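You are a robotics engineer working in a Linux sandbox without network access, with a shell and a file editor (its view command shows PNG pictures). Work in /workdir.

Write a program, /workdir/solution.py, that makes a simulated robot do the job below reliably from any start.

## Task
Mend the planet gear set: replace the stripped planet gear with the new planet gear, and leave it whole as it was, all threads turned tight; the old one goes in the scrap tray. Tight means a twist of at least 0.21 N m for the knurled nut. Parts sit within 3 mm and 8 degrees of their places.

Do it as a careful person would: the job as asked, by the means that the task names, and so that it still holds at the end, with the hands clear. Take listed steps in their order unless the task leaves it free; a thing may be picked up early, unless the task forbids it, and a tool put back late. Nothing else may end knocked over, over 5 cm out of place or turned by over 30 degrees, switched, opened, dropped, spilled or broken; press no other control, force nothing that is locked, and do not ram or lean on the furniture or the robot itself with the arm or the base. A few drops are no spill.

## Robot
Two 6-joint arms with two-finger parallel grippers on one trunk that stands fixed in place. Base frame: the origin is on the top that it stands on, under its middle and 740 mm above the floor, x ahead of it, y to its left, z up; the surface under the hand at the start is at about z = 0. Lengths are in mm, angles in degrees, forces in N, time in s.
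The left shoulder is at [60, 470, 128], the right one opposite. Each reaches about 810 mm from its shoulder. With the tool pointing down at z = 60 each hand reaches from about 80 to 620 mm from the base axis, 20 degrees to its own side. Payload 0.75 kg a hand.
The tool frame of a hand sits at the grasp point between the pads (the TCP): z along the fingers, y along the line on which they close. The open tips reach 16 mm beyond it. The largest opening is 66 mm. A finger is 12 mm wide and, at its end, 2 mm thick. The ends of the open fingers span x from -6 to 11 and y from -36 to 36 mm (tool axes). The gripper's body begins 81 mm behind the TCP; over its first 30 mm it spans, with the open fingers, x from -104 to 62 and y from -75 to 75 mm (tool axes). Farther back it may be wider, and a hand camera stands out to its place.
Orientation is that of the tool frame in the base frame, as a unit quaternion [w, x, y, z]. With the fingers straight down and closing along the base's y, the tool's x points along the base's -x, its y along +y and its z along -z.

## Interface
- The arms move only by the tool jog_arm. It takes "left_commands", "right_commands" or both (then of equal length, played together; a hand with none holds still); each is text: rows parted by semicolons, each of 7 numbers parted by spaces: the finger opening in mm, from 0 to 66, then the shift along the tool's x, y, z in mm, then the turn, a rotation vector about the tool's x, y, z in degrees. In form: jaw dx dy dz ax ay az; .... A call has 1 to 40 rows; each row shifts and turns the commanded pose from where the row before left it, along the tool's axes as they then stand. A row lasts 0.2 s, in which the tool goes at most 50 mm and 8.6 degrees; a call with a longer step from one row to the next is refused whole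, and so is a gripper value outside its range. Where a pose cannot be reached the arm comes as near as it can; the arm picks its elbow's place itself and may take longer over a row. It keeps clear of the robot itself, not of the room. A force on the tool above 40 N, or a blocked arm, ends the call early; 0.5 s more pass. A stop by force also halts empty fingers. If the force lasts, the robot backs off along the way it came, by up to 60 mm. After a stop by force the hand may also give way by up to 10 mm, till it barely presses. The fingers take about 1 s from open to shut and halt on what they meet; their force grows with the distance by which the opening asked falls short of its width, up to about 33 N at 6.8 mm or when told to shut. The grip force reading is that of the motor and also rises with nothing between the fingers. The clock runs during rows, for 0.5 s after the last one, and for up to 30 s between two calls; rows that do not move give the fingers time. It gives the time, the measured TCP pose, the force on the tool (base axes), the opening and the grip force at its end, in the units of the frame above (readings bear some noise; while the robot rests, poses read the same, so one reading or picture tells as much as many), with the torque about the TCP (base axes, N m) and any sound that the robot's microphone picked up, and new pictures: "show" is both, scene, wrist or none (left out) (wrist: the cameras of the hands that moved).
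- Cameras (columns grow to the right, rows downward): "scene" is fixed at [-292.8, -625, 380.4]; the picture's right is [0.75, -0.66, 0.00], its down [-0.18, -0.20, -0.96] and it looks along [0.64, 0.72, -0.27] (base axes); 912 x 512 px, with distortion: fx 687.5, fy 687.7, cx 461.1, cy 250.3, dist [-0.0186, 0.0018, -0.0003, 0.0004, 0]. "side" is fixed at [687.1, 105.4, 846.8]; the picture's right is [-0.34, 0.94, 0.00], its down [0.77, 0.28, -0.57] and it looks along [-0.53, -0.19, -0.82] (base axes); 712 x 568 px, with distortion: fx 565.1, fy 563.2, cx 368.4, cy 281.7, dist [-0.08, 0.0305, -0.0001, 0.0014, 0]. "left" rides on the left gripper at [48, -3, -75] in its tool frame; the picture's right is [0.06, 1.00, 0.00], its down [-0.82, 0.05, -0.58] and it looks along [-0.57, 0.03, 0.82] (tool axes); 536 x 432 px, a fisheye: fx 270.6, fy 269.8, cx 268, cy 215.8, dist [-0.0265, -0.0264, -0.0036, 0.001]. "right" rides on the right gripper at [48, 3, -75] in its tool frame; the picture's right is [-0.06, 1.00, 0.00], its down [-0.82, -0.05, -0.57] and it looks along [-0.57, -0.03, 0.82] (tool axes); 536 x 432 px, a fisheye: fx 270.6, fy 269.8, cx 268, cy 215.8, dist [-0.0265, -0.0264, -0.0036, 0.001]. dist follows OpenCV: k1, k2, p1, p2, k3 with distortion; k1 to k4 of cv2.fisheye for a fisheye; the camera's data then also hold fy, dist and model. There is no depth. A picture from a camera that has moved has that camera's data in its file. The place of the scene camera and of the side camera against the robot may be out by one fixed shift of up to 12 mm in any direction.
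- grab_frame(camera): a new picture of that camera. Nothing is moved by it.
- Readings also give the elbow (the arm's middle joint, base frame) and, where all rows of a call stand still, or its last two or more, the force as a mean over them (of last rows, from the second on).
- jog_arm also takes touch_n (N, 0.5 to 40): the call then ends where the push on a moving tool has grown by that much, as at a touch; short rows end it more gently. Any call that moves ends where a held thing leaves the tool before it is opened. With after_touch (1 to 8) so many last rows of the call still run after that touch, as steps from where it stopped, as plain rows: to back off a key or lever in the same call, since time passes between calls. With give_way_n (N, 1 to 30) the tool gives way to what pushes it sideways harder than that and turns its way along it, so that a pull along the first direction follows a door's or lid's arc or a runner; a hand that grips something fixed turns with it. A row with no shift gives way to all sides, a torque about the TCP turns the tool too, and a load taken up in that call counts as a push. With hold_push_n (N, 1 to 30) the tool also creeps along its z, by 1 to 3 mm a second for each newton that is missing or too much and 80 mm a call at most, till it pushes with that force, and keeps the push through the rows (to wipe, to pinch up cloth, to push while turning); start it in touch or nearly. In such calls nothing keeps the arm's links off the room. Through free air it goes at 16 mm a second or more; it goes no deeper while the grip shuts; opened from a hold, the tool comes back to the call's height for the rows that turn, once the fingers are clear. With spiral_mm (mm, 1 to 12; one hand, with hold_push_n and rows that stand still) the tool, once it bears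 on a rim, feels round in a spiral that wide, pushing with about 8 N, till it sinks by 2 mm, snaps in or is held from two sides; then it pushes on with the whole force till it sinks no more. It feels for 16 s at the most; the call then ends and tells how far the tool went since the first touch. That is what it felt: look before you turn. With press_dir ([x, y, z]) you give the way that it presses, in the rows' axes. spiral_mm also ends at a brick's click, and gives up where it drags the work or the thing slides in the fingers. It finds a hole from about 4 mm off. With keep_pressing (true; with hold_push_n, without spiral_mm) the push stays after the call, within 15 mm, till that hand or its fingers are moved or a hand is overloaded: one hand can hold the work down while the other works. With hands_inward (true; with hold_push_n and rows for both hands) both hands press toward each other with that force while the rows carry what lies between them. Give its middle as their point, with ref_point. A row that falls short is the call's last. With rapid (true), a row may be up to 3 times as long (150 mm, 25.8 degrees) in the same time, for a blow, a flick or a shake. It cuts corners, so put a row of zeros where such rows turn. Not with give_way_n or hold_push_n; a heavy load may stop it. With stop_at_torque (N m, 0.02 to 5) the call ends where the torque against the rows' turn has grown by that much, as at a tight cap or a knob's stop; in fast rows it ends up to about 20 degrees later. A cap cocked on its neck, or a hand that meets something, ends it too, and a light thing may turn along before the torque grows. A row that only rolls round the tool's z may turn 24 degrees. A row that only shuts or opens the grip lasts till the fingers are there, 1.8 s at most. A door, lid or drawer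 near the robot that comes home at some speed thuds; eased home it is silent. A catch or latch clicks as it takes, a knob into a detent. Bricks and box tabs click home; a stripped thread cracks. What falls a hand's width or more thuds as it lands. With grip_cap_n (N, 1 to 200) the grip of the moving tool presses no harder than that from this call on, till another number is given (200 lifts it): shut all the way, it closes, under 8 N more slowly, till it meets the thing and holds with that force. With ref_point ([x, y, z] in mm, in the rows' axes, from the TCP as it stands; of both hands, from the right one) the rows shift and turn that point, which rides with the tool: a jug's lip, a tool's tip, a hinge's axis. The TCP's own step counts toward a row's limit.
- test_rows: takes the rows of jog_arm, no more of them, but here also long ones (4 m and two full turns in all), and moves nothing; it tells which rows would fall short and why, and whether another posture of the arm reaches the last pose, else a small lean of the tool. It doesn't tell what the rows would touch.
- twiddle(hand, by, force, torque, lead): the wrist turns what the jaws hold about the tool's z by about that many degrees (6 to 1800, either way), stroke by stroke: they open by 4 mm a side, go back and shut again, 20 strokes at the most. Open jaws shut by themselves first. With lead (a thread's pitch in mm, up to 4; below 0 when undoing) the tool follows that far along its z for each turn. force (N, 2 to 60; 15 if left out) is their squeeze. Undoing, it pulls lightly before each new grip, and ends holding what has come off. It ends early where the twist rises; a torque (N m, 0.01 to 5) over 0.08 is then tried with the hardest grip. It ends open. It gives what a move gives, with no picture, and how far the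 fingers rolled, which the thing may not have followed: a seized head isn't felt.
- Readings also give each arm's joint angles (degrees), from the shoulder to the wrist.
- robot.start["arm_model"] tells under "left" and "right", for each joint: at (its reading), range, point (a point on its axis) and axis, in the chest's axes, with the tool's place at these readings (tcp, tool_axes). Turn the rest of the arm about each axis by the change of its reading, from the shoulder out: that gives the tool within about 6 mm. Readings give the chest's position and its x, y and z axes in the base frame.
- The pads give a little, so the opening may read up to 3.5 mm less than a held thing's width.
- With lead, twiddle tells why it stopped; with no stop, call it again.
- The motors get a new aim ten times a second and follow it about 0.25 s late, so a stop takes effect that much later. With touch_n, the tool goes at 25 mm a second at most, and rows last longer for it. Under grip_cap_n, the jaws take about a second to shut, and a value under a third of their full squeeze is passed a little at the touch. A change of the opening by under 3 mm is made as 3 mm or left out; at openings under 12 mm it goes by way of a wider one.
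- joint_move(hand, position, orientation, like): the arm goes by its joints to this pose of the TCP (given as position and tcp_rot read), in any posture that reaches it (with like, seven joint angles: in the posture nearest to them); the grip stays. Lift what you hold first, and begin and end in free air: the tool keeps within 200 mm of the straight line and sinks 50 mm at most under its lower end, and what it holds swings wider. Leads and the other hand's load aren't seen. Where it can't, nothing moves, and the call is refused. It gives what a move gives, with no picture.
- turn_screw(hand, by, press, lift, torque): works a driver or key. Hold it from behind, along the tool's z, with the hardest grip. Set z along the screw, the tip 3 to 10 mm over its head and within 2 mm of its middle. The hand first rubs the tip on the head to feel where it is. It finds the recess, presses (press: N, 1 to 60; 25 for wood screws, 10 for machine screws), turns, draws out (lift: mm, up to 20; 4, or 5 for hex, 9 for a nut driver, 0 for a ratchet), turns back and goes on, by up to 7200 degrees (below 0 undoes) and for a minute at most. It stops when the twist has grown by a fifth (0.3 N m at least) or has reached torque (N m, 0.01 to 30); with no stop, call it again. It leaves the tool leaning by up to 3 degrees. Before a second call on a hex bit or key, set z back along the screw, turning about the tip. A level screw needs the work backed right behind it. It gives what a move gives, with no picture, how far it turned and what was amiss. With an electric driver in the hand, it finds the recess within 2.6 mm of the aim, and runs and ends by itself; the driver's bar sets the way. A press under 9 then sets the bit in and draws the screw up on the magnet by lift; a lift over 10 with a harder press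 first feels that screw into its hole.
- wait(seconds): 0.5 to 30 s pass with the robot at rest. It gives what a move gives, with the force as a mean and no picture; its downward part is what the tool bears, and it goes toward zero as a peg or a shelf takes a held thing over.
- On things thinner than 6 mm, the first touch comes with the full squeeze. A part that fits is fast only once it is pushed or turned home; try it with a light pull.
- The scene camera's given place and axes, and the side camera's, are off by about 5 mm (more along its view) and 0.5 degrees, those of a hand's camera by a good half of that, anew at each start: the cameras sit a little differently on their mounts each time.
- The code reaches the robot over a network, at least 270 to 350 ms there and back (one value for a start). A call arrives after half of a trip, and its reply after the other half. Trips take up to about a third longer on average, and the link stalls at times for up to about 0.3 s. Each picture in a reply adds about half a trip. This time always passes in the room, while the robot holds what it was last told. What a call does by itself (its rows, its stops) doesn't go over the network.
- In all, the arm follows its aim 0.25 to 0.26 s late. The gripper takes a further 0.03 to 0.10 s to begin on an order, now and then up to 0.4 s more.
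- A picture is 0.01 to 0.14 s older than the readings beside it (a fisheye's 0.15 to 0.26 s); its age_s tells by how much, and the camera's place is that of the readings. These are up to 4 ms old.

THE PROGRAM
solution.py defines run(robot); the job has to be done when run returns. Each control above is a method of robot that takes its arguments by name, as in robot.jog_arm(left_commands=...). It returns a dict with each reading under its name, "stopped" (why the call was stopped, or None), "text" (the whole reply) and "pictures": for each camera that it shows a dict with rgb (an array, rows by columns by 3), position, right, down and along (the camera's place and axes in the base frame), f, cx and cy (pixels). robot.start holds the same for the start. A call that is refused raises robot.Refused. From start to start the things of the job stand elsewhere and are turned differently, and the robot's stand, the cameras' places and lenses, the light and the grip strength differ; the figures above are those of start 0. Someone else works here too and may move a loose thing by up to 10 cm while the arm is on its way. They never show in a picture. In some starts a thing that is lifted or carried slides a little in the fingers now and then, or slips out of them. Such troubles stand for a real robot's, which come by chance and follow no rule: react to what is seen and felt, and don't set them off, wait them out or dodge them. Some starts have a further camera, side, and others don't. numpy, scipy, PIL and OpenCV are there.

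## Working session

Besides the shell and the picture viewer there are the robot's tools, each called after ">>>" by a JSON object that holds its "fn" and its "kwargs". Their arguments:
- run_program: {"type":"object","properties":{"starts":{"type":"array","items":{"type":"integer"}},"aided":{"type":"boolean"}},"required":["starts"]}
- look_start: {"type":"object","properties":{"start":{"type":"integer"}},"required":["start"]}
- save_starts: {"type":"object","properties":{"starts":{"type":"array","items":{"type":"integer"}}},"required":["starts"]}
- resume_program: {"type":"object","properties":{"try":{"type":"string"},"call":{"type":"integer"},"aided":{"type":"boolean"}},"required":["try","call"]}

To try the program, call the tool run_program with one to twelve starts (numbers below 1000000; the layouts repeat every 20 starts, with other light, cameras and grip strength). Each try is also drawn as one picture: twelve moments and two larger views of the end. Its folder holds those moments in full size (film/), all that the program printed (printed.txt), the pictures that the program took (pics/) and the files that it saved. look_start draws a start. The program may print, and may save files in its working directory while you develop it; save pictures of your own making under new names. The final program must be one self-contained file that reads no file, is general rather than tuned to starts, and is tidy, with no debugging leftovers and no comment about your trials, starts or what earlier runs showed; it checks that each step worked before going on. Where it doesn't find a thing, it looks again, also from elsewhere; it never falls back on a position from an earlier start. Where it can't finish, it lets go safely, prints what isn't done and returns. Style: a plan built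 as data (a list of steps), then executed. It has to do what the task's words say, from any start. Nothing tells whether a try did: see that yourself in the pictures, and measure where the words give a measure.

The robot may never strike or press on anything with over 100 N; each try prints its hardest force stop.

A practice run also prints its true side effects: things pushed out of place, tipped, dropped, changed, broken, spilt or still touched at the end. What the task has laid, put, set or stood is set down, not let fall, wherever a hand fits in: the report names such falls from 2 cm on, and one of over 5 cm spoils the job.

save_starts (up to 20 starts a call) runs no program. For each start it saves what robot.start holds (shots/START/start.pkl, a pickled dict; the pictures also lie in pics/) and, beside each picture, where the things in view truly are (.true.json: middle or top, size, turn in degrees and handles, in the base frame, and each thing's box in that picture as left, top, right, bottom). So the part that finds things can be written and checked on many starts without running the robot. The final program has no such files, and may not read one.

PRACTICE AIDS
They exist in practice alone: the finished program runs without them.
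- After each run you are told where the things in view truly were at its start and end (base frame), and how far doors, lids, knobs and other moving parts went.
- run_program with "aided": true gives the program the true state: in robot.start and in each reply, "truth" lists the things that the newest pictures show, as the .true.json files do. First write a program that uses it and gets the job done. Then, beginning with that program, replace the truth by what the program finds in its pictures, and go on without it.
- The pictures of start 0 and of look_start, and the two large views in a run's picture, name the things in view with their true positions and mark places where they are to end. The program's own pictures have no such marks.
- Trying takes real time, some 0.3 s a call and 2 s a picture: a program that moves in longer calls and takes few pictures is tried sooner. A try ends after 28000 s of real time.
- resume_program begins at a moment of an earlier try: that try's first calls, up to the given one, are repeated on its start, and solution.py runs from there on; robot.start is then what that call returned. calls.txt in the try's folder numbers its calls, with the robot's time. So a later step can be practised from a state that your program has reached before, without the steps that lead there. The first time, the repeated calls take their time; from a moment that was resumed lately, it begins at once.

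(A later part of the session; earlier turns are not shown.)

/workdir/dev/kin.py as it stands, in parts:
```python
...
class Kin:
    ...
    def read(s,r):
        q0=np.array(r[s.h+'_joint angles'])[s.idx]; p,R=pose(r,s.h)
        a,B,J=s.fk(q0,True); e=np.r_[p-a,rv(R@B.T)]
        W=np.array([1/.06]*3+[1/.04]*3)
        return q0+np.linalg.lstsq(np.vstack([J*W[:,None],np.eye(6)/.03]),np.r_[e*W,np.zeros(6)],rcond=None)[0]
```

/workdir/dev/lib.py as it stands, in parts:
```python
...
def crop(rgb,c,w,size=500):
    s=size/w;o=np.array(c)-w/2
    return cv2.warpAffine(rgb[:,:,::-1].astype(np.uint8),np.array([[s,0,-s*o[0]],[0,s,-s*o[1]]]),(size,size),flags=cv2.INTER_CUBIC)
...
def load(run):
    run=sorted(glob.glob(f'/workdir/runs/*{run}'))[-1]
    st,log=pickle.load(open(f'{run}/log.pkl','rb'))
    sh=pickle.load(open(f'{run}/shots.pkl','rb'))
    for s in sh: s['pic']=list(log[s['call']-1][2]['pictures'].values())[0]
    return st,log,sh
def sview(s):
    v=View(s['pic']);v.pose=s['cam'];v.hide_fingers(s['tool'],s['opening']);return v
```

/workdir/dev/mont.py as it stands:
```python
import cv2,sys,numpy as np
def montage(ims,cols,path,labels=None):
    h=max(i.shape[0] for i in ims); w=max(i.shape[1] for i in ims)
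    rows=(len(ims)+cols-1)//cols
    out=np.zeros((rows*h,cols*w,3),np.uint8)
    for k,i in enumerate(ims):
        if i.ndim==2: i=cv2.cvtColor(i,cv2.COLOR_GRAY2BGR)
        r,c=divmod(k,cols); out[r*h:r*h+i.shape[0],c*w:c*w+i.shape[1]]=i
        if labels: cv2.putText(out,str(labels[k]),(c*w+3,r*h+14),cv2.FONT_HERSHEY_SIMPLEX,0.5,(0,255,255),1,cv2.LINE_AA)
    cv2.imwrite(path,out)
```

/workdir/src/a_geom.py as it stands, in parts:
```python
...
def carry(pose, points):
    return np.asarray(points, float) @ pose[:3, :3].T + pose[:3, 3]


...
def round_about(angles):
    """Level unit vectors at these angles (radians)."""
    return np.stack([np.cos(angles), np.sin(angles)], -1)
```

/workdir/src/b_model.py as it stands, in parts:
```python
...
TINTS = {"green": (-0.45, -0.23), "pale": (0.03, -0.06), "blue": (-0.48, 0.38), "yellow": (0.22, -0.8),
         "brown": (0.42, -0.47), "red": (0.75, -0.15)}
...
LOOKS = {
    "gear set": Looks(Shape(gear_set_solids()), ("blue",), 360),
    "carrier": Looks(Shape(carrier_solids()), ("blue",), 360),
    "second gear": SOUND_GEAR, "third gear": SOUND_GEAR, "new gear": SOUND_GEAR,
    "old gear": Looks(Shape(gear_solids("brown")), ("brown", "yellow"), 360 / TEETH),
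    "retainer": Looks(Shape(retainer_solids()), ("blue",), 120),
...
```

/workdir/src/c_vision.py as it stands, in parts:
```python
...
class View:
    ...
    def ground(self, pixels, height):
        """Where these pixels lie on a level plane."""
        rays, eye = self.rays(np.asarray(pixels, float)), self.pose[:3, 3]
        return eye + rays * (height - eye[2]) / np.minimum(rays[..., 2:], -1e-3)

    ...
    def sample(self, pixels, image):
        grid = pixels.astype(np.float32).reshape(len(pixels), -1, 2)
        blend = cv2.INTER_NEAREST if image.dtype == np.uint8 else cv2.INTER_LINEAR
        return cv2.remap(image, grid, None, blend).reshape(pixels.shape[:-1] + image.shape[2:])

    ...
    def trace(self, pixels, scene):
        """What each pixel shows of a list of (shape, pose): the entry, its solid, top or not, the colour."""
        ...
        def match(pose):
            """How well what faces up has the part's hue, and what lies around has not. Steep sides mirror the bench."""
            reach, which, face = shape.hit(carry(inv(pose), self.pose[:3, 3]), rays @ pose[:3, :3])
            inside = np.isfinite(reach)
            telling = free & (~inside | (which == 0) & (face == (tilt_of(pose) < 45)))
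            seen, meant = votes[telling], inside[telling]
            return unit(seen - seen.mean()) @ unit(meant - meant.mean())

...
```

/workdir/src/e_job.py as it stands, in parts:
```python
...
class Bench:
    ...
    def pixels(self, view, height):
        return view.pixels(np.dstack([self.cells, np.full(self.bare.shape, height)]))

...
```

>>> {"fn": "run_program", "kwargs": {"starts": [103,112,119,120,122,123,125,126,127,128,135,139], "aided": true}}

```text
start 103: the program ran to its end; ended at 690 s after 340 calls; force stops 0; side effects: none; picture: runs/026_start103/film.png
truly, at the start (base frame, mm): planet gear middle [184.0, -30.0, 53.0], turned -90.0 degrees; planet gear middle [133.0, -1.0, 53.0], turned -90.0 degrees; planet gear middle [255.0, -15.0, 7.0], turned 180.0 degrees; gear retainer middle [158.0, -30.0, 67.0], turned -90.0 degrees; brass collar middle [150.0, -30.0, 78.0], turned -90.0 degrees; knurled nut middle [150.0, -30.0, 89.0], turned -90.0 degrees; stripped planet gear middle [133.0, -59.0, 53.0], turned -90.0 degrees; scrap scrap tray top [130.0, 200.0, 4.0], turned -90.0 degrees; leaflet middle [447.0, 52.0, 133.0], turned -80.0 degrees; planet carrier middle [150.0, -30.0, 55.0], turned -90.0 degrees; scrap tray middle [130.0, 200.0, 18.0], turned -90.0 degrees
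truly, at the end (base frame, mm): planet gear middle [184.0, -31.0, 53.0], turned -91.0 degrees; planet gear middle [134.0, -1.0, 53.0], turned -91.0 degrees; planet gear middle [133.0, -59.0, 53.0], turned -151.0 degrees; gear retainer middle [159.0, -30.0, 67.0], turned -92.0 degrees; brass collar middle [150.0, -30.0, 78.0], turned -79.0 degrees; knurled nut middle [150.0, -30.0, 89.0], turned 87.0 degrees; stripped planet gear middle [130.0, 198.0, 11.0], turned -150.0 degrees; scrap scrap tray top [130.0, 200.0, 4.0], turned -90.0 degrees; scrap tray middle [130.0, 200.0, 18.0], turned -90.0 degrees; leaflet middle [447.0, 52.0, 133.0], turned -80.0 degrees; planet carrier middle [150.0, -30.0, 55.0], turned -91.0 degrees
The gear set is mended.

start 112: the program ran to its end; ended at 732 s after 361 calls; force stops 0; side effects: none; picture: runs/026_start112/film.png
truly, at the start (base frame, mm): planet gear middle [284.0, -130.0, 53.0], turned -90.0 degrees; planet gear middle [233.0, -101.0, 53.0], turned -90.0 degrees; planet gear middle [377.0, -55.0, 7.0], turned -69.0 degrees; gear retainer middle [258.0, -130.0, 67.0], turned -90.0 degrees; brass collar middle [250.0, -130.0, 78.0], turned -90.0 degrees; knurled nut middle [250.0, -130.0, 89.0], turned -90.0 degrees; stripped planet gear middle [233.0, -159.0, 53.0], turned -90.0 degrees; scrap scrap tray top [230.0, 100.0, 4.0], turned -90.0 degrees; planet carrier middle [250.0, -130.0, 55.0], turned -90.0 degrees; leaflet middle [554.0, -80.0, 133.0], turned -83.0 degrees; scrap tray middle [230.0, 100.0, 18.0], turned -90.0 degrees
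truly, at the end (base frame, mm): planet gear middle [284.0, -131.0, 53.0], turned -91.0 degrees; planet gear middle [233.0, -100.0, 53.0], turned -91.0 degrees; planet gear middle [232.0, -159.0, 53.0], turned -84.0 degrees; gear retainer middle [259.0, -130.0, 67.0], turned -92.0 degrees; brass collar middle [250.0, -130.0, 78.0], turned -93.0 degrees; knurled nut middle [250.0, -130.0, 89.0], turned 70.0 degrees; stripped planet gear middle [229.0, 99.0, 11.0], turned -16.0 degrees; scrap scrap tray top [230.0, 100.0, 4.0], turned -90.0 degrees; planet carrier middle [250.0, -130.0, 55.0], turned -91.0 degrees; scrap tray middle [230.0, 100.0, 18.0], turned -90.0 degrees; leaflet middle [554.0, -80.0, 133.0], turned -83.0 degrees
The gear set is mended.

start 119: the program ran to its end; ended at 810 s after 405 calls; force stops 0; side effects: none; picture: runs/026_start119/film.png
truly, at the start (base frame, mm): planet gear middle [184.0, -80.0, 53.0], turned -90.0 degrees; planet gear middle [133.0, -51.0, 53.0], turned -90.0 degrees; planet gear middle [277.0, -253.0, 7.0], turned 21.0 degrees; gear retainer middle [158.0, -80.0, 67.0], turned -90.0 degrees; brass collar middle [150.0, -80.0, 78.0], turned -90.0 degrees; knurled nut middle [150.0, -80.0, 89.0], turned -90.0 degrees; stripped planet gear middle [133.0, -109.0, 53.0], turned -90.0 degrees; scrap scrap tray top [130.0, 150.0, 4.0], turned -90.0 degrees; leaflet middle [443.0, -140.0, 133.0], turned -85.0 degrees
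truly, at the end (base frame, mm): planet gear middle [184.0, -81.0, 53.0], turned -91.0 degrees; planet gear middle [134.0, -50.0, 53.0], turned -91.0 degrees; planet gear middle [133.0, -109.0, 53.0], turned 66.0 degrees; gear retainer middle [158.0, -80.0, 67.0], turned -92.0 degrees; brass collar middle [150.0, -80.0, 78.0], turned -91.0 degrees; knurled nut middle [150.0, -80.0, 89.0], turned 45.0 degrees; stripped planet gear middle [133.0, 145.0, 11.0], turned -60.0 degrees; scrap scrap tray top [130.0, 150.0, 4.0], turned -90.0 degrees; scrap tray middle [130.0, 150.0, 18.0], turned -90.0 degrees; leaflet middle [443.0, -140.0, 133.0], turned -85.0 degrees; planet carrier middle [150.0, -80.0, 55.0], turned -91.0 degrees
Trouble when trying to screw the nut on: stopped in row 9 (right hand): the held thing left the tool; the commanded pose is now the measured one
The gear set is mended.

start 120: the program ran to its end; ended at 701 s after 356 calls; force stops 0; side effects: none; picture: runs/026_start120/film.png
truly, at the start (base frame, mm): planet gear middle [334.0, -80.0, 53.0], turned -90.0 degrees; planet gear middle [283.0, -51.0, 53.0], turned -90.0 degrees; planet gear middle [134.0, -170.0, 7.0], turned 123.0 degrees; gear retainer middle [308.0, -80.0, 67.0], turned -90.0 degrees; brass collar middle [300.0, -80.0, 78.0], turned -90.0 degrees; knurled nut middle [300.0, -80.0, 89.0], turned -90.0 degrees; stripped planet gear middle [283.0, -110.0, 53.0], turned -90.0 degrees; scrap scrap tray top [280.0, 150.0, 4.0], turned -90.0 degrees; planet carrier middle [300.0, -80.0, 55.0], turned -90.0 degrees; scrap tray middle [280.0, 150.0, 18.0], turned -90.0 degrees; leaflet middle [590.0, 0.0, 133.0], turned -82.0 degrees
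truly, at the end (base frame, mm): planet gear middle [334.0, -81.0, 53.0], turned -91.0 degrees; planet gear middle [283.0, -51.0, 53.0], turned -91.0 degrees; planet gear middle [282.0, -109.0, 53.0], turned 152.0 degrees; gear retainer middle [309.0, -80.0, 67.0], turned -92.0 degrees; brass collar middle [300.0, -80.0, 78.0], turned -92.0 degrees; knurled nut middle [300.0, -80.0, 89.0], turned 57.0 degrees; stripped planet gear middle [283.0, 148.0, 11.0], turned -30.0 degrees; scrap scrap tray top [280.0, 150.0, 4.0], turned -90.0 degrees; scrap tray middle [280.0, 150.0, 18.0], turned -90.0 degrees; planet carrier middle [300.0, -80.0, 55.0], turned -91.0 degrees
The gear set is mended.

start 122: the program ran to its end; ended at 740 s after 359 calls; force stops 0; side effects: none; picture: runs/026_start122/film.png
truly, at the start (base frame, mm): planet gear middle [184.0, 20.0, 53.0], turned -90.0 degrees; planet gear middle [133.0, 49.0, 53.0], turned -90.0 degrees; planet gear middle [101.0, -199.0, 7.0], turned -79.0 degrees; gear retainer middle [159.0, 20.0, 67.0], turned -90.0 degrees; brass collar middle [150.0, 20.0, 78.0], turned -90.0 degrees; knurled nut middle [150.0, 20.0, 89.0], turned -90.0 degrees; stripped planet gear middle [133.0, -9.0, 53.0], turned -90.0 degrees; scrap scrap tray top [130.0, 250.0, 4.0], turned -90.0 degrees; leaflet middle [392.0, 66.0, 133.0], turned -92.0 degrees; planet carrier middle [150.0, 20.0, 55.0], turned -90.0 degrees; scrap tray middle [130.0, 250.0, 18.0], turned -90.0 degrees
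truly, at the end (base frame, mm): planet gear middle [184.0, 19.0, 53.0], turned -91.0 degrees; planet gear middle [134.0, 49.0, 53.0], turned -91.0 degrees; planet gear middle [132.0, -9.0, 53.0], turned -67.0 degrees; gear retainer middle [159.0, 20.0, 67.0], turned -92.0 degrees; brass collar middle [150.0, 20.0, 78.0], turned -94.0 degrees; knurled nut middle [150.0, 20.0, 89.0], turned 73.0 degrees; stripped planet gear middle [132.0, 250.0, 11.0], turned -179.0 degrees; scrap scrap tray top [130.0, 250.0, 4.0], turned -90.0 degrees; scrap tray middle [130.0, 250.0, 18.0], turned -90.0 degrees; leaflet middle [392.0, 66.0, 133.0], turned -92.0 degrees; planet carrier middle [150.0, 20.0, 55.0], turned -91.0 degrees
The gear set is mended.

start 123: the program ran to its end; ended at 691 s after 340 calls; force stops 0; side effects: none; picture: runs/026_start123/film.png
truly, at the start (base frame, mm): planet gear middle [184.0, -30.0, 53.0], turned -90.0 degrees; planet gear middle [133.0, -1.0, 53.0], turned -90.0 degrees; planet gear middle [255.0, -15.0, 7.0], turned 180.0 degrees; gear retainer middle [158.0, -30.0, 67.0], turned -90.0 degrees; brass collar middle [150.0, -30.0, 78.0], turned -90.0 degrees; knurled nut middle [150.0, -30.0, 89.0], turned -90.0 degrees; stripped planet gear middle [133.0, -59.0, 53.0], turned -90.0 degrees; scrap scrap tray top [130.0, 200.0, 4.0], turned -90.0 degrees; leaflet middle [447.0, 52.0, 133.0], turned -80.0 degrees; planet carrier middle [150.0, -30.0, 55.0], turned -90.0 degrees; scrap tray middle [130.0, 200.0, 18.0], turned -90.0 degrees
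truly, at the end (base frame, mm): planet gear middle [184.0, -31.0, 53.0], turned -91.0 degrees; planet gear middle [134.0, 0.0, 53.0], turned -91.0 degrees; planet gear middle [132.0, -59.0, 53.0], turned -151.0 degrees; gear retainer middle [159.0, -30.0, 67.0], turned -92.0 degrees; brass collar middle [150.0, -30.0, 78.0], turned -78.0 degrees; knurled nut middle [150.0, -30.0, 89.0], turned 72.0 degrees; stripped planet gear middle [130.0, 201.0, 11.0], turned -150.0 degrees; scrap scrap tray top [130.0, 200.0, 4.0], turned -90.0 degrees; scrap tray middle [130.0, 200.0, 18.0], turned -90.0 degrees; planet carrier middle [150.0, -30.0, 55.0], turned -91.0 degrees; leaflet middle [447.0, 52.0, 133.0], turned -80.0 degrees
The gear set is mended.

start 125: the program ran to its end; ended at 709 s after 350 calls; force stops 0; side effects: none; picture: runs/026_start125/film.png
truly, at the start (base frame, mm): planet gear middle [184.0, 20.0, 53.0], turned -90.0 degrees; planet gear middle [133.0, 49.0, 53.0], turned -90.0 degrees; planet gear middle [215.0, -110.0, 7.0], turned -74.0 degrees; gear retainer middle [159.0, 20.0, 67.0], turned -90.0 degrees; brass collar middle [150.0, 20.0, 78.0], turned -90.0 degrees; knurled nut middle [150.0, 20.0, 89.0], turned -90.0 degrees; stripped planet gear middle [133.0, -9.0, 53.0], turned -90.0 degrees; scrap scrap tray top [130.0, 250.0, 4.0], turned -90.0 degrees; leaflet middle [443.0, 71.0, 133.0], turned -100.0 degrees; planet carrier middle [150.0, 20.0, 55.0], turned -90.0 degrees; scrap tray middle [130.0, 250.0, 18.0], turned -90.0 degrees
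truly, at the end (base frame, mm): planet gear middle [184.0, 19.0, 53.0], turned -91.0 degrees; planet gear middle [133.0, 50.0, 53.0], turned -91.0 degrees; planet gear middle [132.0, -9.0, 53.0], turned -45.0 degrees; gear retainer middle [158.0, 20.0, 67.0], turned -92.0 degrees; brass collar middle [150.0, 20.0, 78.0], turned -97.0 degrees; knurled nut middle [150.0, 20.0, 89.0], turned 135.0 degrees; stripped planet gear middle [130.0, 247.0, 11.0], turned -148.0 degrees; scrap scrap tray top [130.0, 250.0, 4.0], turned -90.0 degrees; scrap tray middle [130.0, 250.0, 18.0], turned -90.0 degrees; leaflet middle [443.0, 71.0, 133.0], turned -100.0 degrees; planet carrier middle [150.0, 20.0, 55.0], turned -91.0 degrees
The gear set is mended.

start 126: the program ran to its end; ended at 742 s after 359 calls; force stops 0; side effects: none; picture: runs/026_start126/film.png
truly, at the start (base frame, mm): planet gear middle [184.0, 20.0, 53.0], turned -90.0 degrees; planet gear middle [133.0, 49.0, 53.0], turned -90.0 degrees; planet gear middle [258.0, -247.0, 7.0], turned 96.0 degrees; gear retainer middle [159.0, 20.0, 67.0], turned -90.0 degrees; brass collar middle [150.0, 20.0, 78.0], turned -90.0 degrees; knurled nut middle [150.0, 20.0, 89.0], turned -90.0 degrees; stripped planet gear middle [133.0, -9.0, 53.0], turned -90.0 degrees; scrap scrap tray top [130.0, 250.0, 4.0], turned -90.0 degrees; leaflet middle [353.0, 97.0, 133.0], turned -82.0 degrees; planet carrier middle [150.0, 20.0, 55.0], turned -90.0 degrees; scrap tray middle [130.0, 250.0, 18.0], turned -90.0 degrees
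truly, at the end (base frame, mm): planet gear middle [184.0, 19.0, 53.0], turned -91.0 degrees; planet gear middle [134.0, 49.0, 53.0], turned -91.0 degrees; planet gear middle [133.0, -9.0, 53.0], turned 155.0 degrees; gear retainer middle [159.0, 20.0, 67.0], turned -92.0 degrees; brass collar middle [150.0, 20.0, 78.0], turned -95.0 degrees; knurled nut middle [150.0, 20.0, 89.0], turned 70.0 degrees; stripped planet gear middle [132.0, 250.0, 11.0], turned -148.0 degrees; scrap scrap tray top [130.0, 250.0, 4.0], turned -90.0 degrees; scrap tray middle [130.0, 250.0, 18.0], turned -90.0 degrees; leaflet middle [353.0, 97.0, 133.0], turned -82.0 degrees; planet carrier middle [150.0, 20.0, 55.0], turned -91.0 degrees
The gear set is mended.

start 127: the program ran to its end; ended at 728 s after 360 calls; force stops 0; side effects: none; picture: runs/026_start127/film.png
truly, at the start (base frame, mm): planet gear middle [334.0, -80.0, 53.0], turned -90.0 degrees; planet gear middle [283.0, -51.0, 53.0], turned -90.0 degrees; planet gear middle [106.0, -149.0, 7.0], turned 81.0 degrees; gear retainer middle [308.0, -80.0, 67.0], turned -90.0 degrees; brass collar middle [300.0, -80.0, 78.0], turned -90.0 degrees; knurled nut middle [300.0, -80.0, 89.0], turned -90.0 degrees; stripped planet gear middle [283.0, -110.0, 53.0], turned -90.0 degrees; scrap scrap tray top [280.0, 150.0, 4.0], turned -90.0 degrees; planet carrier middle [300.0, -80.0, 55.0], turned -90.0 degrees; scrap tray middle [280.0, 150.0, 18.0], turned -90.0 degrees; leaflet middle [562.0, -6.0, 133.0], turned -105.0 degrees
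truly, at the end (base frame, mm): planet gear middle [334.0, -81.0, 53.0], turned -91.0 degrees; planet gear middle [284.0, -51.0, 53.0], turned -91.0 degrees; planet gear middle [283.0, -109.0, 53.0], turned 95.0 degrees; gear retainer middle [309.0, -81.0, 67.0], turned -92.0 degrees; brass collar middle [300.0, -80.0, 78.0], turned -94.0 degrees; knurled nut middle [300.0, -80.0, 89.0], turned 55.0 degrees; stripped planet gear middle [282.0, 147.0, 11.0], turned -44.0 degrees; scrap scrap tray top [280.0, 150.0, 4.0], turned -90.0 degrees; scrap tray middle [280.0, 150.0, 18.0], turned -90.0 degrees; planet carrier middle [300.0, -80.0, 55.0], turned -91.0 degrees
The gear set is mended.

start 128: the program ran to its end; ended at 733 s after 367 calls; force stops 0; side effects: none; picture: runs/026_start128/film.png
truly, at the start (base frame, mm): planet gear middle [184.0, 20.0, 53.0], turned -90.0 degrees; planet gear middle [133.0, 49.0, 53.0], turned -90.0 degrees; planet gear middle [190.0, -115.0, 7.0], turned 58.0 degrees; gear retainer middle [159.0, 20.0, 67.0], turned -90.0 degrees; brass collar middle [150.0, 20.0, 78.0], turned -90.0 degrees; knurled nut middle [150.0, 20.0, 89.0], turned -90.0 degrees; stripped planet gear middle [133.0, -9.0, 53.0], turned -90.0 degrees; scrap scrap tray top [130.0, 250.0, 4.0], turned -90.0 degrees; leaflet middle [432.0, -60.0, 133.0], turned -94.0 degrees; planet carrier middle [150.0, 20.0, 55.0], turned -90.0 degrees; scrap tray middle [130.0, 250.0, 18.0], turned -90.0 degrees
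truly, at the end (base frame, mm): planet gear middle [184.0, 20.0, 53.0], turned -91.0 degrees; planet gear middle [134.0, 50.0, 53.0], turned -91.0 degrees; planet gear middle [132.0, -9.0, 53.0], turned 88.0 degrees; gear retainer middle [159.0, 20.0, 67.0], turned -92.0 degrees; brass collar middle [150.0, 20.0, 78.0], turned -95.0 degrees; knurled nut middle [150.0, 20.0, 89.0], turned 135.0 degrees; stripped planet gear middle [133.0, 246.0, 11.0], turned -142.0 degrees; scrap scrap tray top [130.0, 250.0, 4.0], turned -90.0 degrees; scrap tray middle [130.0, 250.0, 18.0], turned -90.0 degrees; planet carrier middle [150.0, 20.0, 55.0], turned -91.0 degrees; leaflet middle [432.0, -60.0, 133.0], turned -94.0 degrees
Trouble when trying to take the collar off: the collar does not lie where it was put
The gear set is mended.

start 135: the program ran to its end; ended at 720 s after 342 calls; force stops 0; side effects: none; picture: runs/026_start135/film.png
truly, at the start (base frame, mm): planet gear middle [184.0, -30.0, 53.0], turned -90.0 degrees; planet gear middle [133.0, -1.0, 53.0], turned -90.0 degrees; planet gear middle [122.0, -190.0, 7.0], turned 145.0 degrees; gear retainer middle [158.0, -30.0, 67.0], turned -90.0 degrees; brass collar middle [150.0, -30.0, 78.0], turned -90.0 degrees; knurled nut middle [150.0, -30.0, 89.0], turned -90.0 degrees; stripped planet gear middle [133.0, -59.0, 53.0], turned -90.0 degrees; scrap scrap tray top [130.0, 200.0, 4.0], turned -90.0 degrees; leaflet middle [424.0, -91.0, 133.0], turned -103.0 degrees; planet carrier middle [150.0, -30.0, 55.0], turned -90.0 degrees; scrap tray middle [130.0, 200.0, 18.0], turned -90.0 degrees
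truly, at the end (base frame, mm): planet gear middle [184.0, -31.0, 53.0], turned -91.0 degrees; planet gear middle [134.0, 0.0, 53.0], turned -91.0 degrees; planet gear middle [133.0, -59.0, 53.0], turned 158.0 degrees; gear retainer middle [158.0, -30.0, 67.0], turned -92.0 degrees; brass collar middle [150.0, -30.0, 78.0], turned -94.0 degrees; knurled nut middle [150.0, -30.0, 89.0], turned 87.0 degrees; stripped planet gear middle [130.0, 197.0, 11.0], turned -145.0 degrees; scrap scrap tray top [130.0, 200.0, 4.0], turned -90.0 degrees; scrap tray middle [130.0, 200.0, 18.0], turned -90.0 degrees; leaflet middle [424.0, -91.0, 133.0], turned -103.0 degrees; planet carrier middle [150.0, -30.0, 55.0], turned -91.0 degrees
The gear set is mended.

start 139: the program ran to its end; ended at 640 s after 164 calls; force stops 0; side effects: none; picture: runs/026_start139/film.png
truly, at the start (base frame, mm): planet gear middle [184.0, -80.0, 53.0], turned -90.0 degrees; planet gear middle [133.0, -51.0, 53.0], turned -90.0 degrees; planet gear middle [277.0, -253.0, 7.0], turned 21.0 degrees; gear retainer middle [158.0, -80.0, 67.0], turned -90.0 degrees; brass collar middle [150.0, -80.0, 78.0], turned -90.0 degrees; knurled nut middle [150.0, -80.0, 89.0], turned -90.0 degrees; stripped planet gear middle [133.0, -109.0, 53.0], turned -90.0 degrees; scrap scrap tray top [130.0, 150.0, 4.0], turned -90.0 degrees; planet carrier middle [150.0, -80.0, 55.0], turned -90.0 degrees; leaflet middle [443.0, -140.0, 133.0], turned -85.0 degrees; scrap tray middle [130.0, 150.0, 18.0], turned -90.0 degrees
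truly, at the end (base frame, mm): planet gear middle [184.0, -80.0, 53.0], turned -90.0 degrees; planet gear middle [133.0, -51.0, 53.0], turned -90.0 degrees; planet gear middle [277.0, -253.0, 7.0], turned 21.0 degrees; gear retainer middle [158.0, -80.0, 67.0], turned -90.0 degrees; brass collar middle [150.0, -80.0, 78.0], turned -90.0 degrees; knurled nut middle [150.0, -80.0, 89.0], turned -90.0 degrees; stripped planet gear middle [133.0, -109.0, 53.0], turned -90.0 degrees; scrap scrap tray top [130.0, 150.0, 4.0], turned -90.0 degrees; scrap tray middle [130.0, 150.0, 18.0], turned -90.0 degrees; leaflet middle [443.0, -140.0, 133.0], turned -85.0 degrees; planet carrier middle [150.0, -80.0, 55.0], turned -90.0 degrees
Trouble when trying to find the gear set, the scrap tray and the new gear: the stripped gear cannot be told from the others
Trouble when trying to find the gear set, the scrap tray and the new gear: the gear set is nowhere to be seen
Trouble when trying to find the gear set, the scrap tray and the new gear: the gear set is nowhere to be seen
Trouble when trying to find the gear set, the scrap tray and the new gear: the gear set is nowhere to be seen
Trouble when trying to find the gear set, the scrap tray and the new gear: the gear set is nowhere to be seen
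Not done: find the gear set, the scrap tray and the new gear; unscrew the nut; take the collar off; take the retainer off; put the stripped gear in the scrap tray; put the new gear on its pin; put the retainer back; put the collar back; screw the nut on; turn the nut tight; take the hands clear.
```

```bash
cd /workdir && head -60 runs/026_start139/trace.txt | cut -c1-220; cat dev/lib.py; cat dev/tspot.py; ls runs/026_start139/pics | head -30
```

```text
0 > survey t=0
2  move  miss [ 0.4 0.4 -0.6] 
4  move  miss [ 0. -0.3 -0.7] 
5  spot gear set True [149.8 -79.7 -1.5] 0 0 T[ 0. 0. 55.] y-90 t0 f14
6  move r[ -0.3 -0.4 219.3] y77 t0.3 o66.1 g0 F[ -2. -10. -5.] q-0.00 miss [-0.3 -0.4 -0.7] 
7  look [-9.7 -2.6 1.8 1.9 4.5 -5.5] 0.68 567
8  move r[ -0.4 -0.5 219.6] y-148 t0.4 o66.1 g0 F[-1. -5. -1.] q-0.01 miss [-0.4 -0.5 -0.4] 
9  look [ 1.2 0.3 -1.1 -0.2 0.1 0. ] 0.71 579
10  move r[ 0. -0.3 220.7] y122 t0.2 o66.1 g0 F[ 0. 3. -1.] q0.02 miss [ 0. -0.3 0.7] 
11  look [-0.3 -0.5 -0.1 0.3 0.2 -0. ] 0.68 575
12  move r[ -0.1 0.1 220.1] y32 t0.1 o66.1 g0 F[ -1. -10. -6.] q-0.03 miss [-0.1 0.1 0.1] 
13  look [-0.4 0.1 -0.2 0. -0.3 -0.1] 0.72 628
14  move r[ -0. 0.4 220.2] y-58 t0.2 o66.1 g0 F[-1. -4. -4.] q0.03 miss [-0. 0.4 0.2] 
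15  look [ 0.2 0.2 -0. -0.1 -0.2 0.1] 0.71 607
15  TROUBLE survey the stripped gear cannot be told from the others r[ 0.1 0.6 220.1] y-58 t0.3 o66.1 g0 F[-1. -4. -4.] q0.03 T[ 0. 0. 89.] y-90 t0 f83
15 > unload t=45
15 > release t=45
17  jaw 66 r[ 0.1 0.6 220.1] y-58 t0.3 o66.1 g0 F[-1. -2. -3.] q-0.04 T[ 0. 0. 89.] y-90 t0 f83
18  move r[ 0.1 0.6 220.1] y-58 t0.3 o66.1 g0 F[ 0. -2. -3.] q0.02 miss [0. 0. 0.] 
18 > survey t=50
19  move r[ 0.1 0.6 220.1] y-58 t0.3 o66.1 g0 F[ 0. -2. -3.] q0.02 miss [-0.3 0.7 0.2] 
20  move r[ 80. -220.1 251. ] y0 t0.2 o66.1 g0 F[4. 6. 4.] q-0.01 miss [-0.2 0.1 1. ] 
21  spot gear set False T[ 0. 0. 55.] y-90 t0 f14
22  spot gear set False T[ 0. 0. 55.] y-90 t0 f14
23  move r[ 50. 9.9 219.8] y-49 t0.3 o66.1 g0 F[-1. -5. -2.] q0.01 miss [-0.2 0.2 -0.2] 
24  look [ 0.6 1.5 0.3 0.3 -0.2 0.1] 0.72 607
24  spot gear set False T[ 0. 0. 55.] y-90 t0 f14
25  move r[ 51.1 9. 220.6] y71 t0.2 o66.1 g0 F[2. 7. 1.] q-0.01 miss [ 0.9 -0.7 0.6] 
26  look [ 0.1 -0.4 0.2 0.3 0.1 -0.1] 0.71 586
26  spot gear set False T[ 0. 0. 55.] y-90 t0 f14
27  move r[ 50.4 9.6 220.6] y-169 t0.1 o66.1 g0 F[ -4. -10. -4.] q-0.04 miss [ 0.2 -0.1 0.6] 
28  look [ 0.2 -0.4 0.1 -0.2 0.1 0.1] 0.73 614
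28  spot gear set False T[ 0. 0. 55.] y-90 t0 f14
30  move r[ 50.8 -161.1 221.2] y-61 t0.1 o66.1 g0 F[3. 5. 1.] q0.01 miss [ 0.6 -0.8 1.2] 
31  look [0. 0. 0. 0. 0. 0.] 1.00 38
31  spot gear set False T[ 0. 0. 55.] y-90 t0 f14
32  move r[ 50.5 -160.4 220.1] y59 t0.2 o66.1 g0 F[-1. -1. -1.] q-0.02 miss [ 0.3 -0.2 0.1] 
33  look [-2.9 2.3 0.5 1. -0. -0.1] 0.83 289
33  spot gear set False T[ 0. 0. 55.] y-90 t0 f14
34  move r[ 51.3 -161.3 221.1] y178 t0.1 o66.1 g0 F[-2. -4. -3.] q-0.03 miss [ 1.1 -1. 1.1] 
35  look [ 0.2 -0.2 -0.4 -0.1 -0. -0.1] 0.84 410
35  spot gear set False T[ 0. 0. 55.] y-90 t0 f14
37  move r[ 81.8 -220.5 251.3] y-0 t0.4 o66.1 g0 F[ 2. 2. -2.] q-0.02 miss [ 1.6 -0.2 1.3] 
38  move l[-12.7 69.5 220.7] y-81 t0.2 o66.1 g0 F[-2. 15. -7.] q0.02 miss [-1.4 0.5 0.7] 
39  look [ 1. 0.1 -2.4 0.8 -1.6 -1.4] 0.72 618
40  move l[ 50.2 150.4 221.1] y169 t0.3 o66.1 g0 F[ 3. -8. 2.] q0.03 miss [-0.1 0.7 1.1] 
41  look [ 1. 0.3 0.5 0.1 0.4 -0.2] 0.78 597
41  spot gear set False T[ 0. 0. 55.] y-90 t0 f14
42  move l[ 49.8 149.6 218. ] y-71 t0.1 o66.1 g0 F[-1. 4. -3.] q0.03 miss [-0.5 -0.2 -2. ] 
43  look [ 0.2 0. 0.1 0.2 -0. -0. ] 0.80 342
43  spot gear set False T[ 0. 0. 55.] y-90 t0 f14
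44  move l[ 50.4 149.6 221.6] y49 t0.3 o66.1 g0 F[ 0. -1. -3.] q-0.03 miss [ 0.1 -0.2 1.6] 
45  look [0. 0. 0. 0. 0. 0.] 0.86 100
45  spot gear set False T[ 0. 0. 55.] y-90 t0 f14
47  move l[ 49.5 320.8 219.5] y-178 t0.2 o66.1 g0 F[ 3. -7. 1.] q-0.01 miss [-0.7 1.1 -0.5] 
48  look [ 0.7 0.7 0.8 0.1 -0. -0.1] 0.85 526
48  spot gear set False T[ 0. 0. 55.] y-90 t0 f14
49  move l[ 50.5 318.9 219.6] y-58 t0.2 o66.1 g0 F[ 1. -1. 0.] q-0.01 miss [ 0.3 -0.8 -0.4] 
50  look [0. 0. 0. 0. 0. 0.] 0.81 69
50  spot gear set False T[ 0. 0. 55.] y-90 t0 f14
import sys,pickle,glob,time,json
sys.path.insert(0,'/workdir/dev')
for f in ('a_geom','b_model','c_vision','d_arm','e_job'):
    try: exec(compile(open(f'/workdir/src/{f}.py').read(),f'/workdir/src/{f}.py','exec'))
    except FileNotFoundError: pass
from mont import montage
np.set_printoptions(suppress=True,linewidth=200,precision=2)
def crop(rgb,c,w,size=500):
    s=size/w;o=np.array(c)-w/2
    return cv2.warpAffine(rgb[:,:,::-1].astype(np.uint8),np.array([[s,0,-s*o[0]],[0,s,-s*o[1]]]),(size,size),flags=cv2.INTER_CUBIC)
def draw(v,dbg=None,size=400):
    dbg=dbg or [v.debug]
    allp=np.concatenate([d[0] for d in dbg]);c=(allp.min(0)+allp.max(0))/2; w=(allp.max(0)-allp.min(0)).max()+20
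    im=crop(v.rgb,c,w,size);s=size/w;o=c-w/2
    for px,n,m,g in dbg:
        for p,gg in zip(px,g): cv2.circle(im,tuple(int(x*16) for x in (p-o)*s),20,(0,255,255) if gg else (255,0,255),-1,cv2.LINE_AA,4)
    return im
def load(run):
    run=sorted(glob.glob(f'/workdir/runs/*{run}'))[-1]
    st,log=pickle.load(open(f'{run}/log.pkl','rb'))
    sh=pickle.load(open(f'{run}/shots.pkl','rb'))
    for s in sh: s['pic']=list(log[s['call']-1][2]['pictures'].values())[0]
    return st,log,sh
def sview(s):
    v=View(s['pic']);v.pose=s['cam'];v.hide_fingers(s['tool'],s['opening']);return v
# replay spot() of a lost part on the recorded shots after a call: run name fromcall [n]
exec(open('/workdir/dev/lib.py').read())
run,name,c0=sys.argv[1],sys.argv[2].replace('_',' '),int(sys.argv[3])
st,log,sh=load(run)
class R: start=st
j=Job(R)
for s in [s for s in sh if s['call']>=c0][:int(sys.argv[4]) if len(sys.argv)>4 else 99]:
    j.poses={k:v for k,v in s['poses'].items() if k!=name};j.seats=s['seats'];j.missed={name:s['tool']};j.mounted=s['mounted']-{name}
    v=sview(s);r=j.spot(name,v)
    print(s['call'],s['tool'][:3,3].round(),r,*([j.poses[name][:3,3].round(1),round(tilt_of(j.poses[name]))] if r else []),'%.2f/%.2f'%(getattr(v,'match',0),getattr(v,'flat',0)))
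000_left.json
000_left.png
000_right.json
000_right.png
000_scene.json
000_scene.png
000_side.json
000_side.png
006_side.json
006_side.png
010_right.json
010_right.png
013_right.json
013_right.png
016_right.json
016_right.png
019_right.json
019_right.png
022_right.json
022_right.png
030_side.json
030_side.png
031_scene.json
031_scene.png
034_right.json
034_right.png
037_right.json
037_right.png
040_right.json
040_right.png
```

```bash
cd /workdir && grep -n -B8 -A12 "TROUBLE" runs/026_start128/trace.txt | cut -c1-200 | head -60
```

```text
117-111   move l[ 0.4 97.1 119. ] y-75 t0.4 o19.6 g33 F[ 2. -10. 0.] q0.06 miss [ 0. -0.9 -2.1] T[ 0. 99. 104.] y-91 t0 f99
118-112   move l[ 1.1 98.7 39.6] y-75 t0.1 o19.6 g33 F[ 0. -1. 3.] q0.02 miss [ 0.6 0.6 -0.5] T[ 0. 101. 24.] y-90 t0 f19
119-113   look [-0.5 0.9 0. -0.1 -0.2 0. ] 0.80 238
120-114   push l[ 0.7 97.4 20.3] y-75 t0.3 o19.6 g33 F[ 0. 1. 20.] q-0.03 miss [ 0.3 -0.6 4.7] T[ 0. 99. 5.] y-91 t0 f0
121-116   jaw 34 l[ 0.5 97.3 20.3] y-75 t0.3 o33.5 g0 F[-1. -3. 0.] q-0.06 T[ 0. 99. 5.] y-91 t0 f0
122-117   move l[ 0.4 98.3 50.9] y-75 t0.3 o33.5 g0 F[-1. 1. -5.] q-0.02 miss [-0.1 0.9 -1.4] 
123-118   look [ 0.2 -0.3 -0. -0.1 -0.1 0.1] 0.83 334
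124-118   spot collar False T[ 0. 99. 5.] y-91 t0 f0
125:118   TROUBLE lay_down the collar does not lie where it was put l[ 0.6 98. 50.9] y-75 t0.4 o33.5 g0 F[-1. 1. -5.] q-0.02 T[ 0. 99. 5.] y-91 t0 f0
126:118  TROUBLE take_off the collar does not lie where it was put l[ 0.6 98. 50.9] y-75 t0.4 o33.5 g0 F[-1. 1. -5.] q-0.02 T[ 0. 99. 5.] y-91 t0 f0
127-118 > unload t=241
128-118 > release t=241
129-120  jaw 48 l[ 0.7 97.8 50.9] y-75 t0.4 o47.6 g0 F[-0. -1. 0.] q0.02 T[ 0. 99. 5.] y-91 t0 f0
130-121  move l[ 0.8 98.5 82.3] y-75 t0.7 o47.6 g0 F[ 0. -1. -6.] q-0.04 miss [ 0. 0.6 -0.6] 
131-121 > take_off collar t=247
132-122  move l[ -0.4 100.7 221.7] y-75 t0.2 o65.7 g0 F[-0. 0. -6.] q0.02 miss [-0.5 1.2 1.7] 
133-123  look [ 0.1 -0.3 0.2 0.2 0.1 -0.2] 0.80 696
134-123  spot collar False T[ 0. 99. 5.] y-91 t0 f0
135-124  move l[ 0.8 100. 218.8] y45 t0.1 o65.7 g0 F[ 0. -2. 2.] q-0.01 miss [ 0.7 0.5 -1.2] 
136-125  look [ 0.2 -0.4 -0.2 0. 0.1 -0. ] 0.81 608
137-125  spot collar True [-0.5 97.8 0.1] 0 0 T[ 0. 99. 5.] y-91 t0 f0
138-125 > take_off retainer t=257
```

```bash
cd /workdir && cat > /tmp/t.py <<'EOF'
exec(open('/workdir/dev/lib.py').read())
st,log,sh=load('026_start139')
ims=[]
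pal=np.array([(0,160,0),(255,255,255),(255,0,0),(0,255,255),(0,90,160),(0,0,255),(0,0,0)],np.uint8)
for s in sh[1:5]:
    v=sview(s);c=v.pixels(s['poses']['carrier'][:3,3]+(0,0,50))
    ims.append(crop(v.rgb,c,170,380))
for s in sh[1:5]:
    v=sview(s);c=v.pixels(s['poses']['carrier'][:3,3]+(0,0,50))
    ims.append(crop(pal[v.hues][:,:,::-1],c,170,380))
    face = np.c_[15 * round_about(np.arange(40.0)), np.full(40, 14)]
    print([np.median(v.sample(v.pixels(carry(s['poses'][n],face)),v.rgb),0) for n in ('new gear','second gear','third gear')])
st,log,sh=load('026_start128')
for s in [s for s in sh if s['call'] in (118,123)]:
    v=sview(s);c=v.pixels(s['poses']['carrier'][:3,3]+(0,98,5))
    ims.append(crop(v.rgb,c,120,380));ims.append(crop(pal[v.hues][:,:,::-1],c,120,380))
cv2.imwrite('/tmp/a.png',np.vstack([np.hstack(ims[i:i+4]) for i in (0,4,8)]))
EOF
python /tmp/t.py
```

```text
[array([222.02, 216.97, 208.92], dtype=float32), array([227.1 , 221.95, 216.39], dtype=float32), array([181.24, 137.44, 106.84], dtype=float32)]
[array([238.91, 233.  , 222.78], dtype=float32), array([241.22, 235.9 , 227.92], dtype=float32), array([185.83, 141.98, 110.73], dtype=float32)]
[array([236.74, 231.07, 223.42], dtype=float32), array([232.  , 226.38, 217.98], dtype=float32), array([175.52, 130.01,  99.4 ], dtype=float32)]
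[array([234.5 , 228.64, 220.45], dtype=float32), array([231.46, 226.09, 219.72], dtype=float32), array([183.32, 136.6 , 104.83], dtype=float32)]
```

View /tmp/a.png

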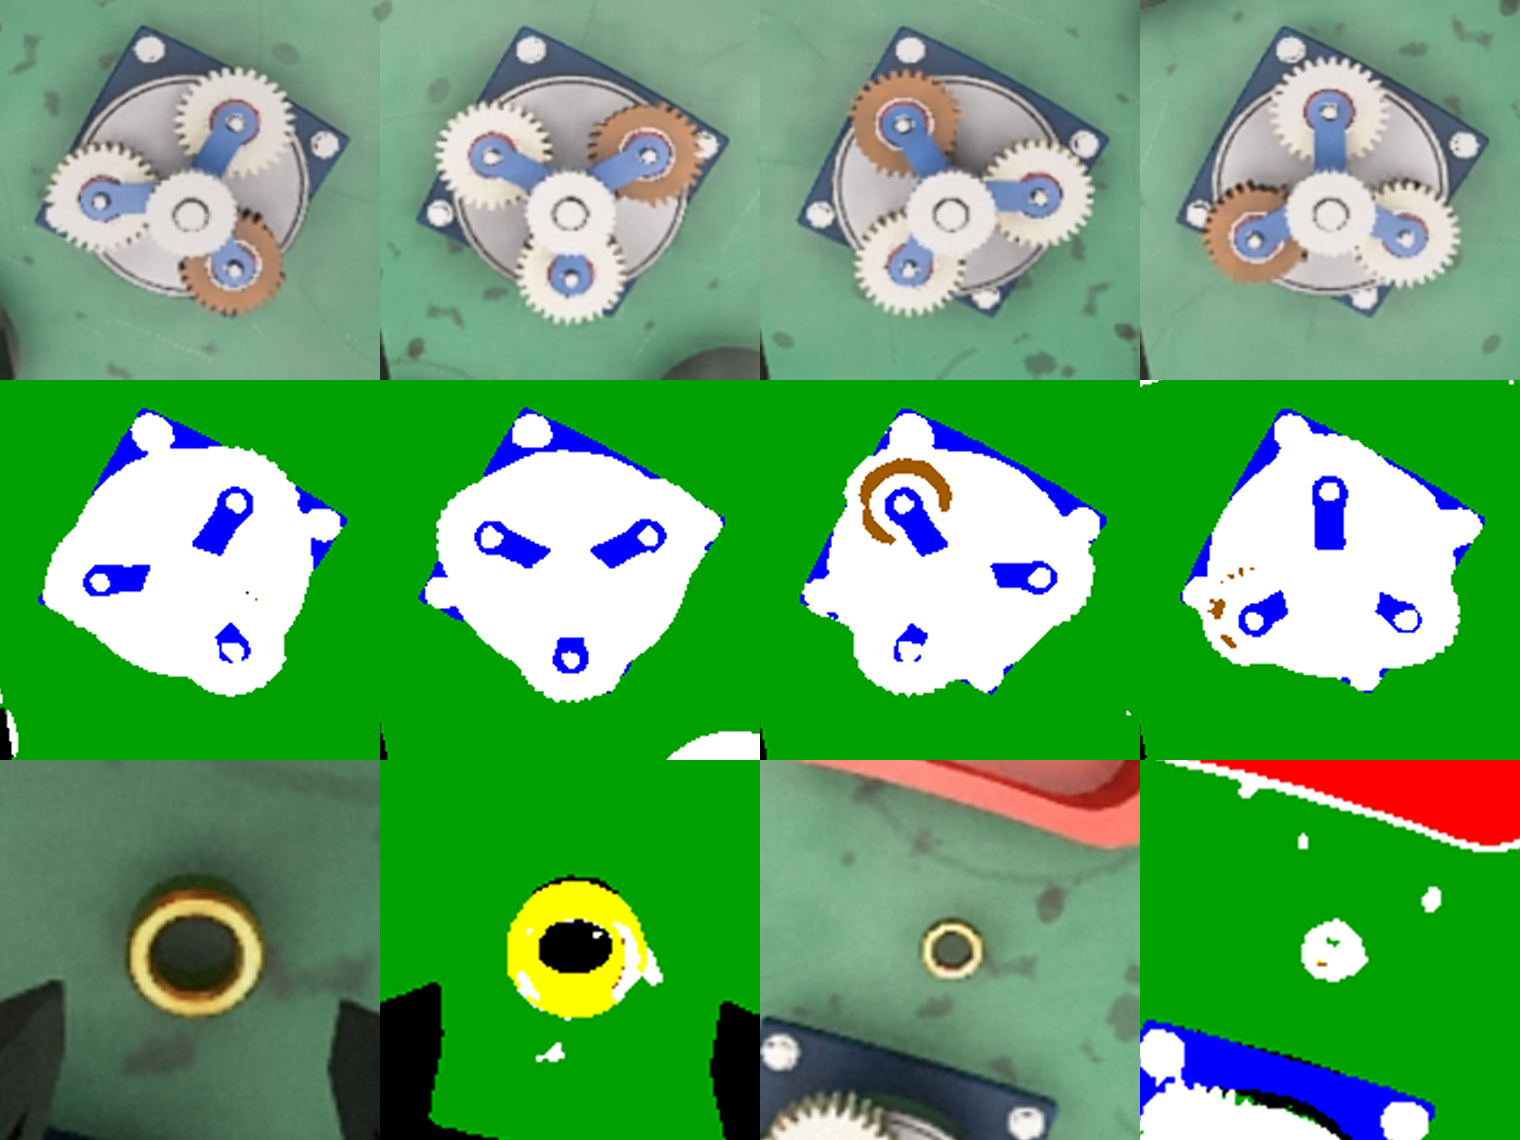

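```bash
cd /workdir && ls -d runs/*/log.pkl | wc -l && ls -d runs/*/log.pkl | sed 's/runs.//;s/.log.pkl//' | tr '\n' ' ' && df -h . | tail -1 && du -sh runs && cat dev/tload.py
```

```text
109
002_start19 003_start0 003_start13 003_start15 004_start13 005_start13 006_start13 007_start13 009_start0 009_start13 009_start2 009_start4 012_start21 012_start23 012_start25 012_start27 012_start29 012_start30 012_start31 012_start32 012_start34 012_start36 012_start39 012_start4 013_start40 013_start41 013_start42 013_start46 013_start48 013_start49 013_start50 013_start53 013_start54 013_start55 013_start57 013_start58 014_start0 014_start1 014_start12 014_start13 014_start14 014_start16 014_start17 014_start19 014_start3 014_start4 014_start5 014_start7 015_start0 016_start7 017_start7 018_start3 019_start7 020_start5 021_start49 022_start60 022_start63 022_start64 022_start66 022_start69 022_start72 022_start73 022_start74 022_start75 022_start76 022_start78 022_start79 023_start0 023_start13 023_start16 023_start19 023_start2 023_start4 024_start81 024_start82 024_start85 024_start86 024_start87 024_start88 024_start90 024_start91 024_start93 024_start94 024_start95 024_start97 025_start100 025_start101 025_start103 025_start104 025_start106 025_start109 025_start112 025_start116 025_start119 025_start86 025_start91 025_start95 026_start103 026_start112 026_start119 026_start120 026_start122 026_start123 026_start125 026_start126 026_start127 026_start128 026_start135 026_start139 /dev/vda        252G   11G   71G  13% /
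8.1G	runs
exec(open('/workdir/dev/lib.py').read())
name=sys.argv[1].replace('_',' ');TN={'nut':'knurled nut','collar':'brass collar','retainer':'gear retainer','new gear':'planet gear'}
import os
if not os.path.exists('/workdir/dev/loadset.pkl'):
    S=[]
    for d in sorted(glob.glob('/workdir/runs/02[24]_*')+glob.glob('/workdir/runs/013_*')):
        st,log,sh=load(d.split('/')[-1]);c=[t for t in st['truth'] if t['name']=='planet carrier'][0]['centre']
        calls={int(l.split()[0]) for l in open(d+'/trace.txt') if l.split()[1]=='load'}
        for s in sh:
            if s['call'] in calls:
                s['truth']=log[s['call']-1][2]['truth'];s['c']=np.array(c)*[1,1,0];s['run']=d[-2:];S.append(s)
    pickle.dump(S,open('/workdir/dev/loadset.pkl','wb'))
S=[s for s in pickle.load(open('/workdir/dev/loadset.pkl','rb')) if s['load']==name]
DOUBT=eval(sys.argv[2]) if len(sys.argv)>2 else (2,.4,1,.5,2,2)
ims=[];E=[]
for s in S:
    v=sview(s);tool=s['tool'];others=[(LOOKS[n].shape,p) for n,p in s['poses'].items() if n!=name]
    fit=v.align(lambda p:v.edges([(LOOKS[name].shape,p)],others),tool@s['hold'],tool@s['first'],spread(DOUBT,tool),(8,6,4,2.5,2))
    mid=carry(fit.pose,(0,0,LOOKS[name].shape.height/2))-s['poses']['carrier'][:3,3]
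    T=min([t for t in s['truth'] if t['name']==TN[name]],key=lambda t:norm(t['centre']-s['c']-mid))
    e=(mid-(T['centre']-s['c']))@tool[:3,:3];tt=min(T['tilt'],180-T['tilt'])
    E.append([*e,tilt_of(fit.pose),tt,fit.support,fit.count,gap(inv(tool)@fit.pose,s['first'])[2]])
    if len(ims)<12 and (len(E)%9==0 or tt>8 and len(E)%3==0):
        im=draw(v,size=250);cv2.putText(im,f"{s['run']} t{tt}",(2,14),0,.5,(255,255,255));ims.append(im)
E=np.array(E);F=E[E[:,4]<5]
print('x y z tilt true support count slid');print(F.mean(0),F.std(0),abs(F).max(0),F[:,5].min(),sep='\n');print('tilted',E[E[:,4]>=5][:,3:6].round(1).tolist());print('slid',E[E[:,7]>1.5][:,[2,7]].round(1).tolist())
montage(ims,6,'/tmp/l.png')
```

```bash
cd /workdir && cat > dev/mkset.py <<'EOF'
# compact set of shots (with what was asked of each) from recent runs
exec(open('/workdir/dev/lib.py').read())
import os,re
os.makedirs('/workdir/dev/set',exist_ok=True)
for d in sorted(glob.glob('/workdir/runs/0[2-9]*_*')+glob.glob('/workdir/runs/01[234]_*')):
    n=d.split('/')[-1]
    if n[:3] in ('020','021','023') or os.path.exists(f'/workdir/dev/set/{n}.pkl') or not os.path.exists(d+'/shots.pkl'): continue
    st,log,sh=load(n)
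    if not st.get('truth'): continue
    c=np.array([t for t in st['truth'] if t['name']=='knurled nut'][0]['centre'])*[1,1,0]
    ask={}
    for l in open(d+'/trace.txt'):
        m=re.match(r'(\d+) +(spot|onpin) ([a-z ]+) (True|False)',l)
        if m: ask.setdefault(int(m[1]),[]).append((m[2],m[3],m[4]=='True'))
        m=re.match(r'(\d+) +load',l)
        if m: ask.setdefault(int(m[1]),[]).append(('load',None,True))
    for s in sh:
        s['truth']=log[s['call']-1][2].get('truth');s['c']=c;s['run']=n;s['ask']=ask.get(s['call'],[])
    pickle.dump(sh,open(f'/workdir/dev/set/{n}.pkl','wb'))
EOF
python dev/mkset.py; du -sh dev/set; cat > dev/ttint.py <<'EOF'
exec(open('/workdir/dev/lib.py').read())
R=[]
for f in sorted(glob.glob('/workdir/dev/set/*.pkl')):
    sh=pickle.load(open(f,'rb'))
    for i,s in enumerate(sh):
        if not (i<6 or s['ask'] and s['ask'][0][1]!='nut' or i%5==0): continue
        v=sview(s);names=list(s['poses']);scene=[(LOOKS[n].shape,s['poses'][n]) for n in names]
        smooth = cv2.GaussianBlur(v.rgb, (0, 0), 0.8) + 8
        tint = np.log(smooth[..., ::2] / smooth[..., 1:2])
        bench = (norm(tint - TINTS["green"], axis=2) < 0.25) & (smooth[..., 1] > 70)
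        cast=np.median(tint[bench],axis=0) if bench.any() else np.array(TINTS['green'])
        px=np.argwhere(v.open[::3,::3])[:,::-1]*3
        e,so,up,paint=v.trace(px.astype(float),scene)
        for k,n in enumerate(names+['bench']):
            m=(e==k)&(paint==LOOKS[n].shape.paints[0,1]).all(1)&(up==1) if n!='bench' else (e<0)&(norm(v.ground(px,0)[:,:2]-s['poses'].get('carrier',np.eye(4))[:2,3],axis=1)<120)
            if m.sum()>=4:
                p=px[m];p=p[np.random.permutation(len(p))[:40]]
                R.append((s['run'],s['call'],n,smooth[p[:,1],p[:,0]],cast))
pickle.dump(R,open('/tmp/tints.pkl','wb'))
EOF
time python dev/ttint.py
```

```text
3.7G	dev/set
real	1m55.975s
user	1m52.854s
sys	0m1.433s
```

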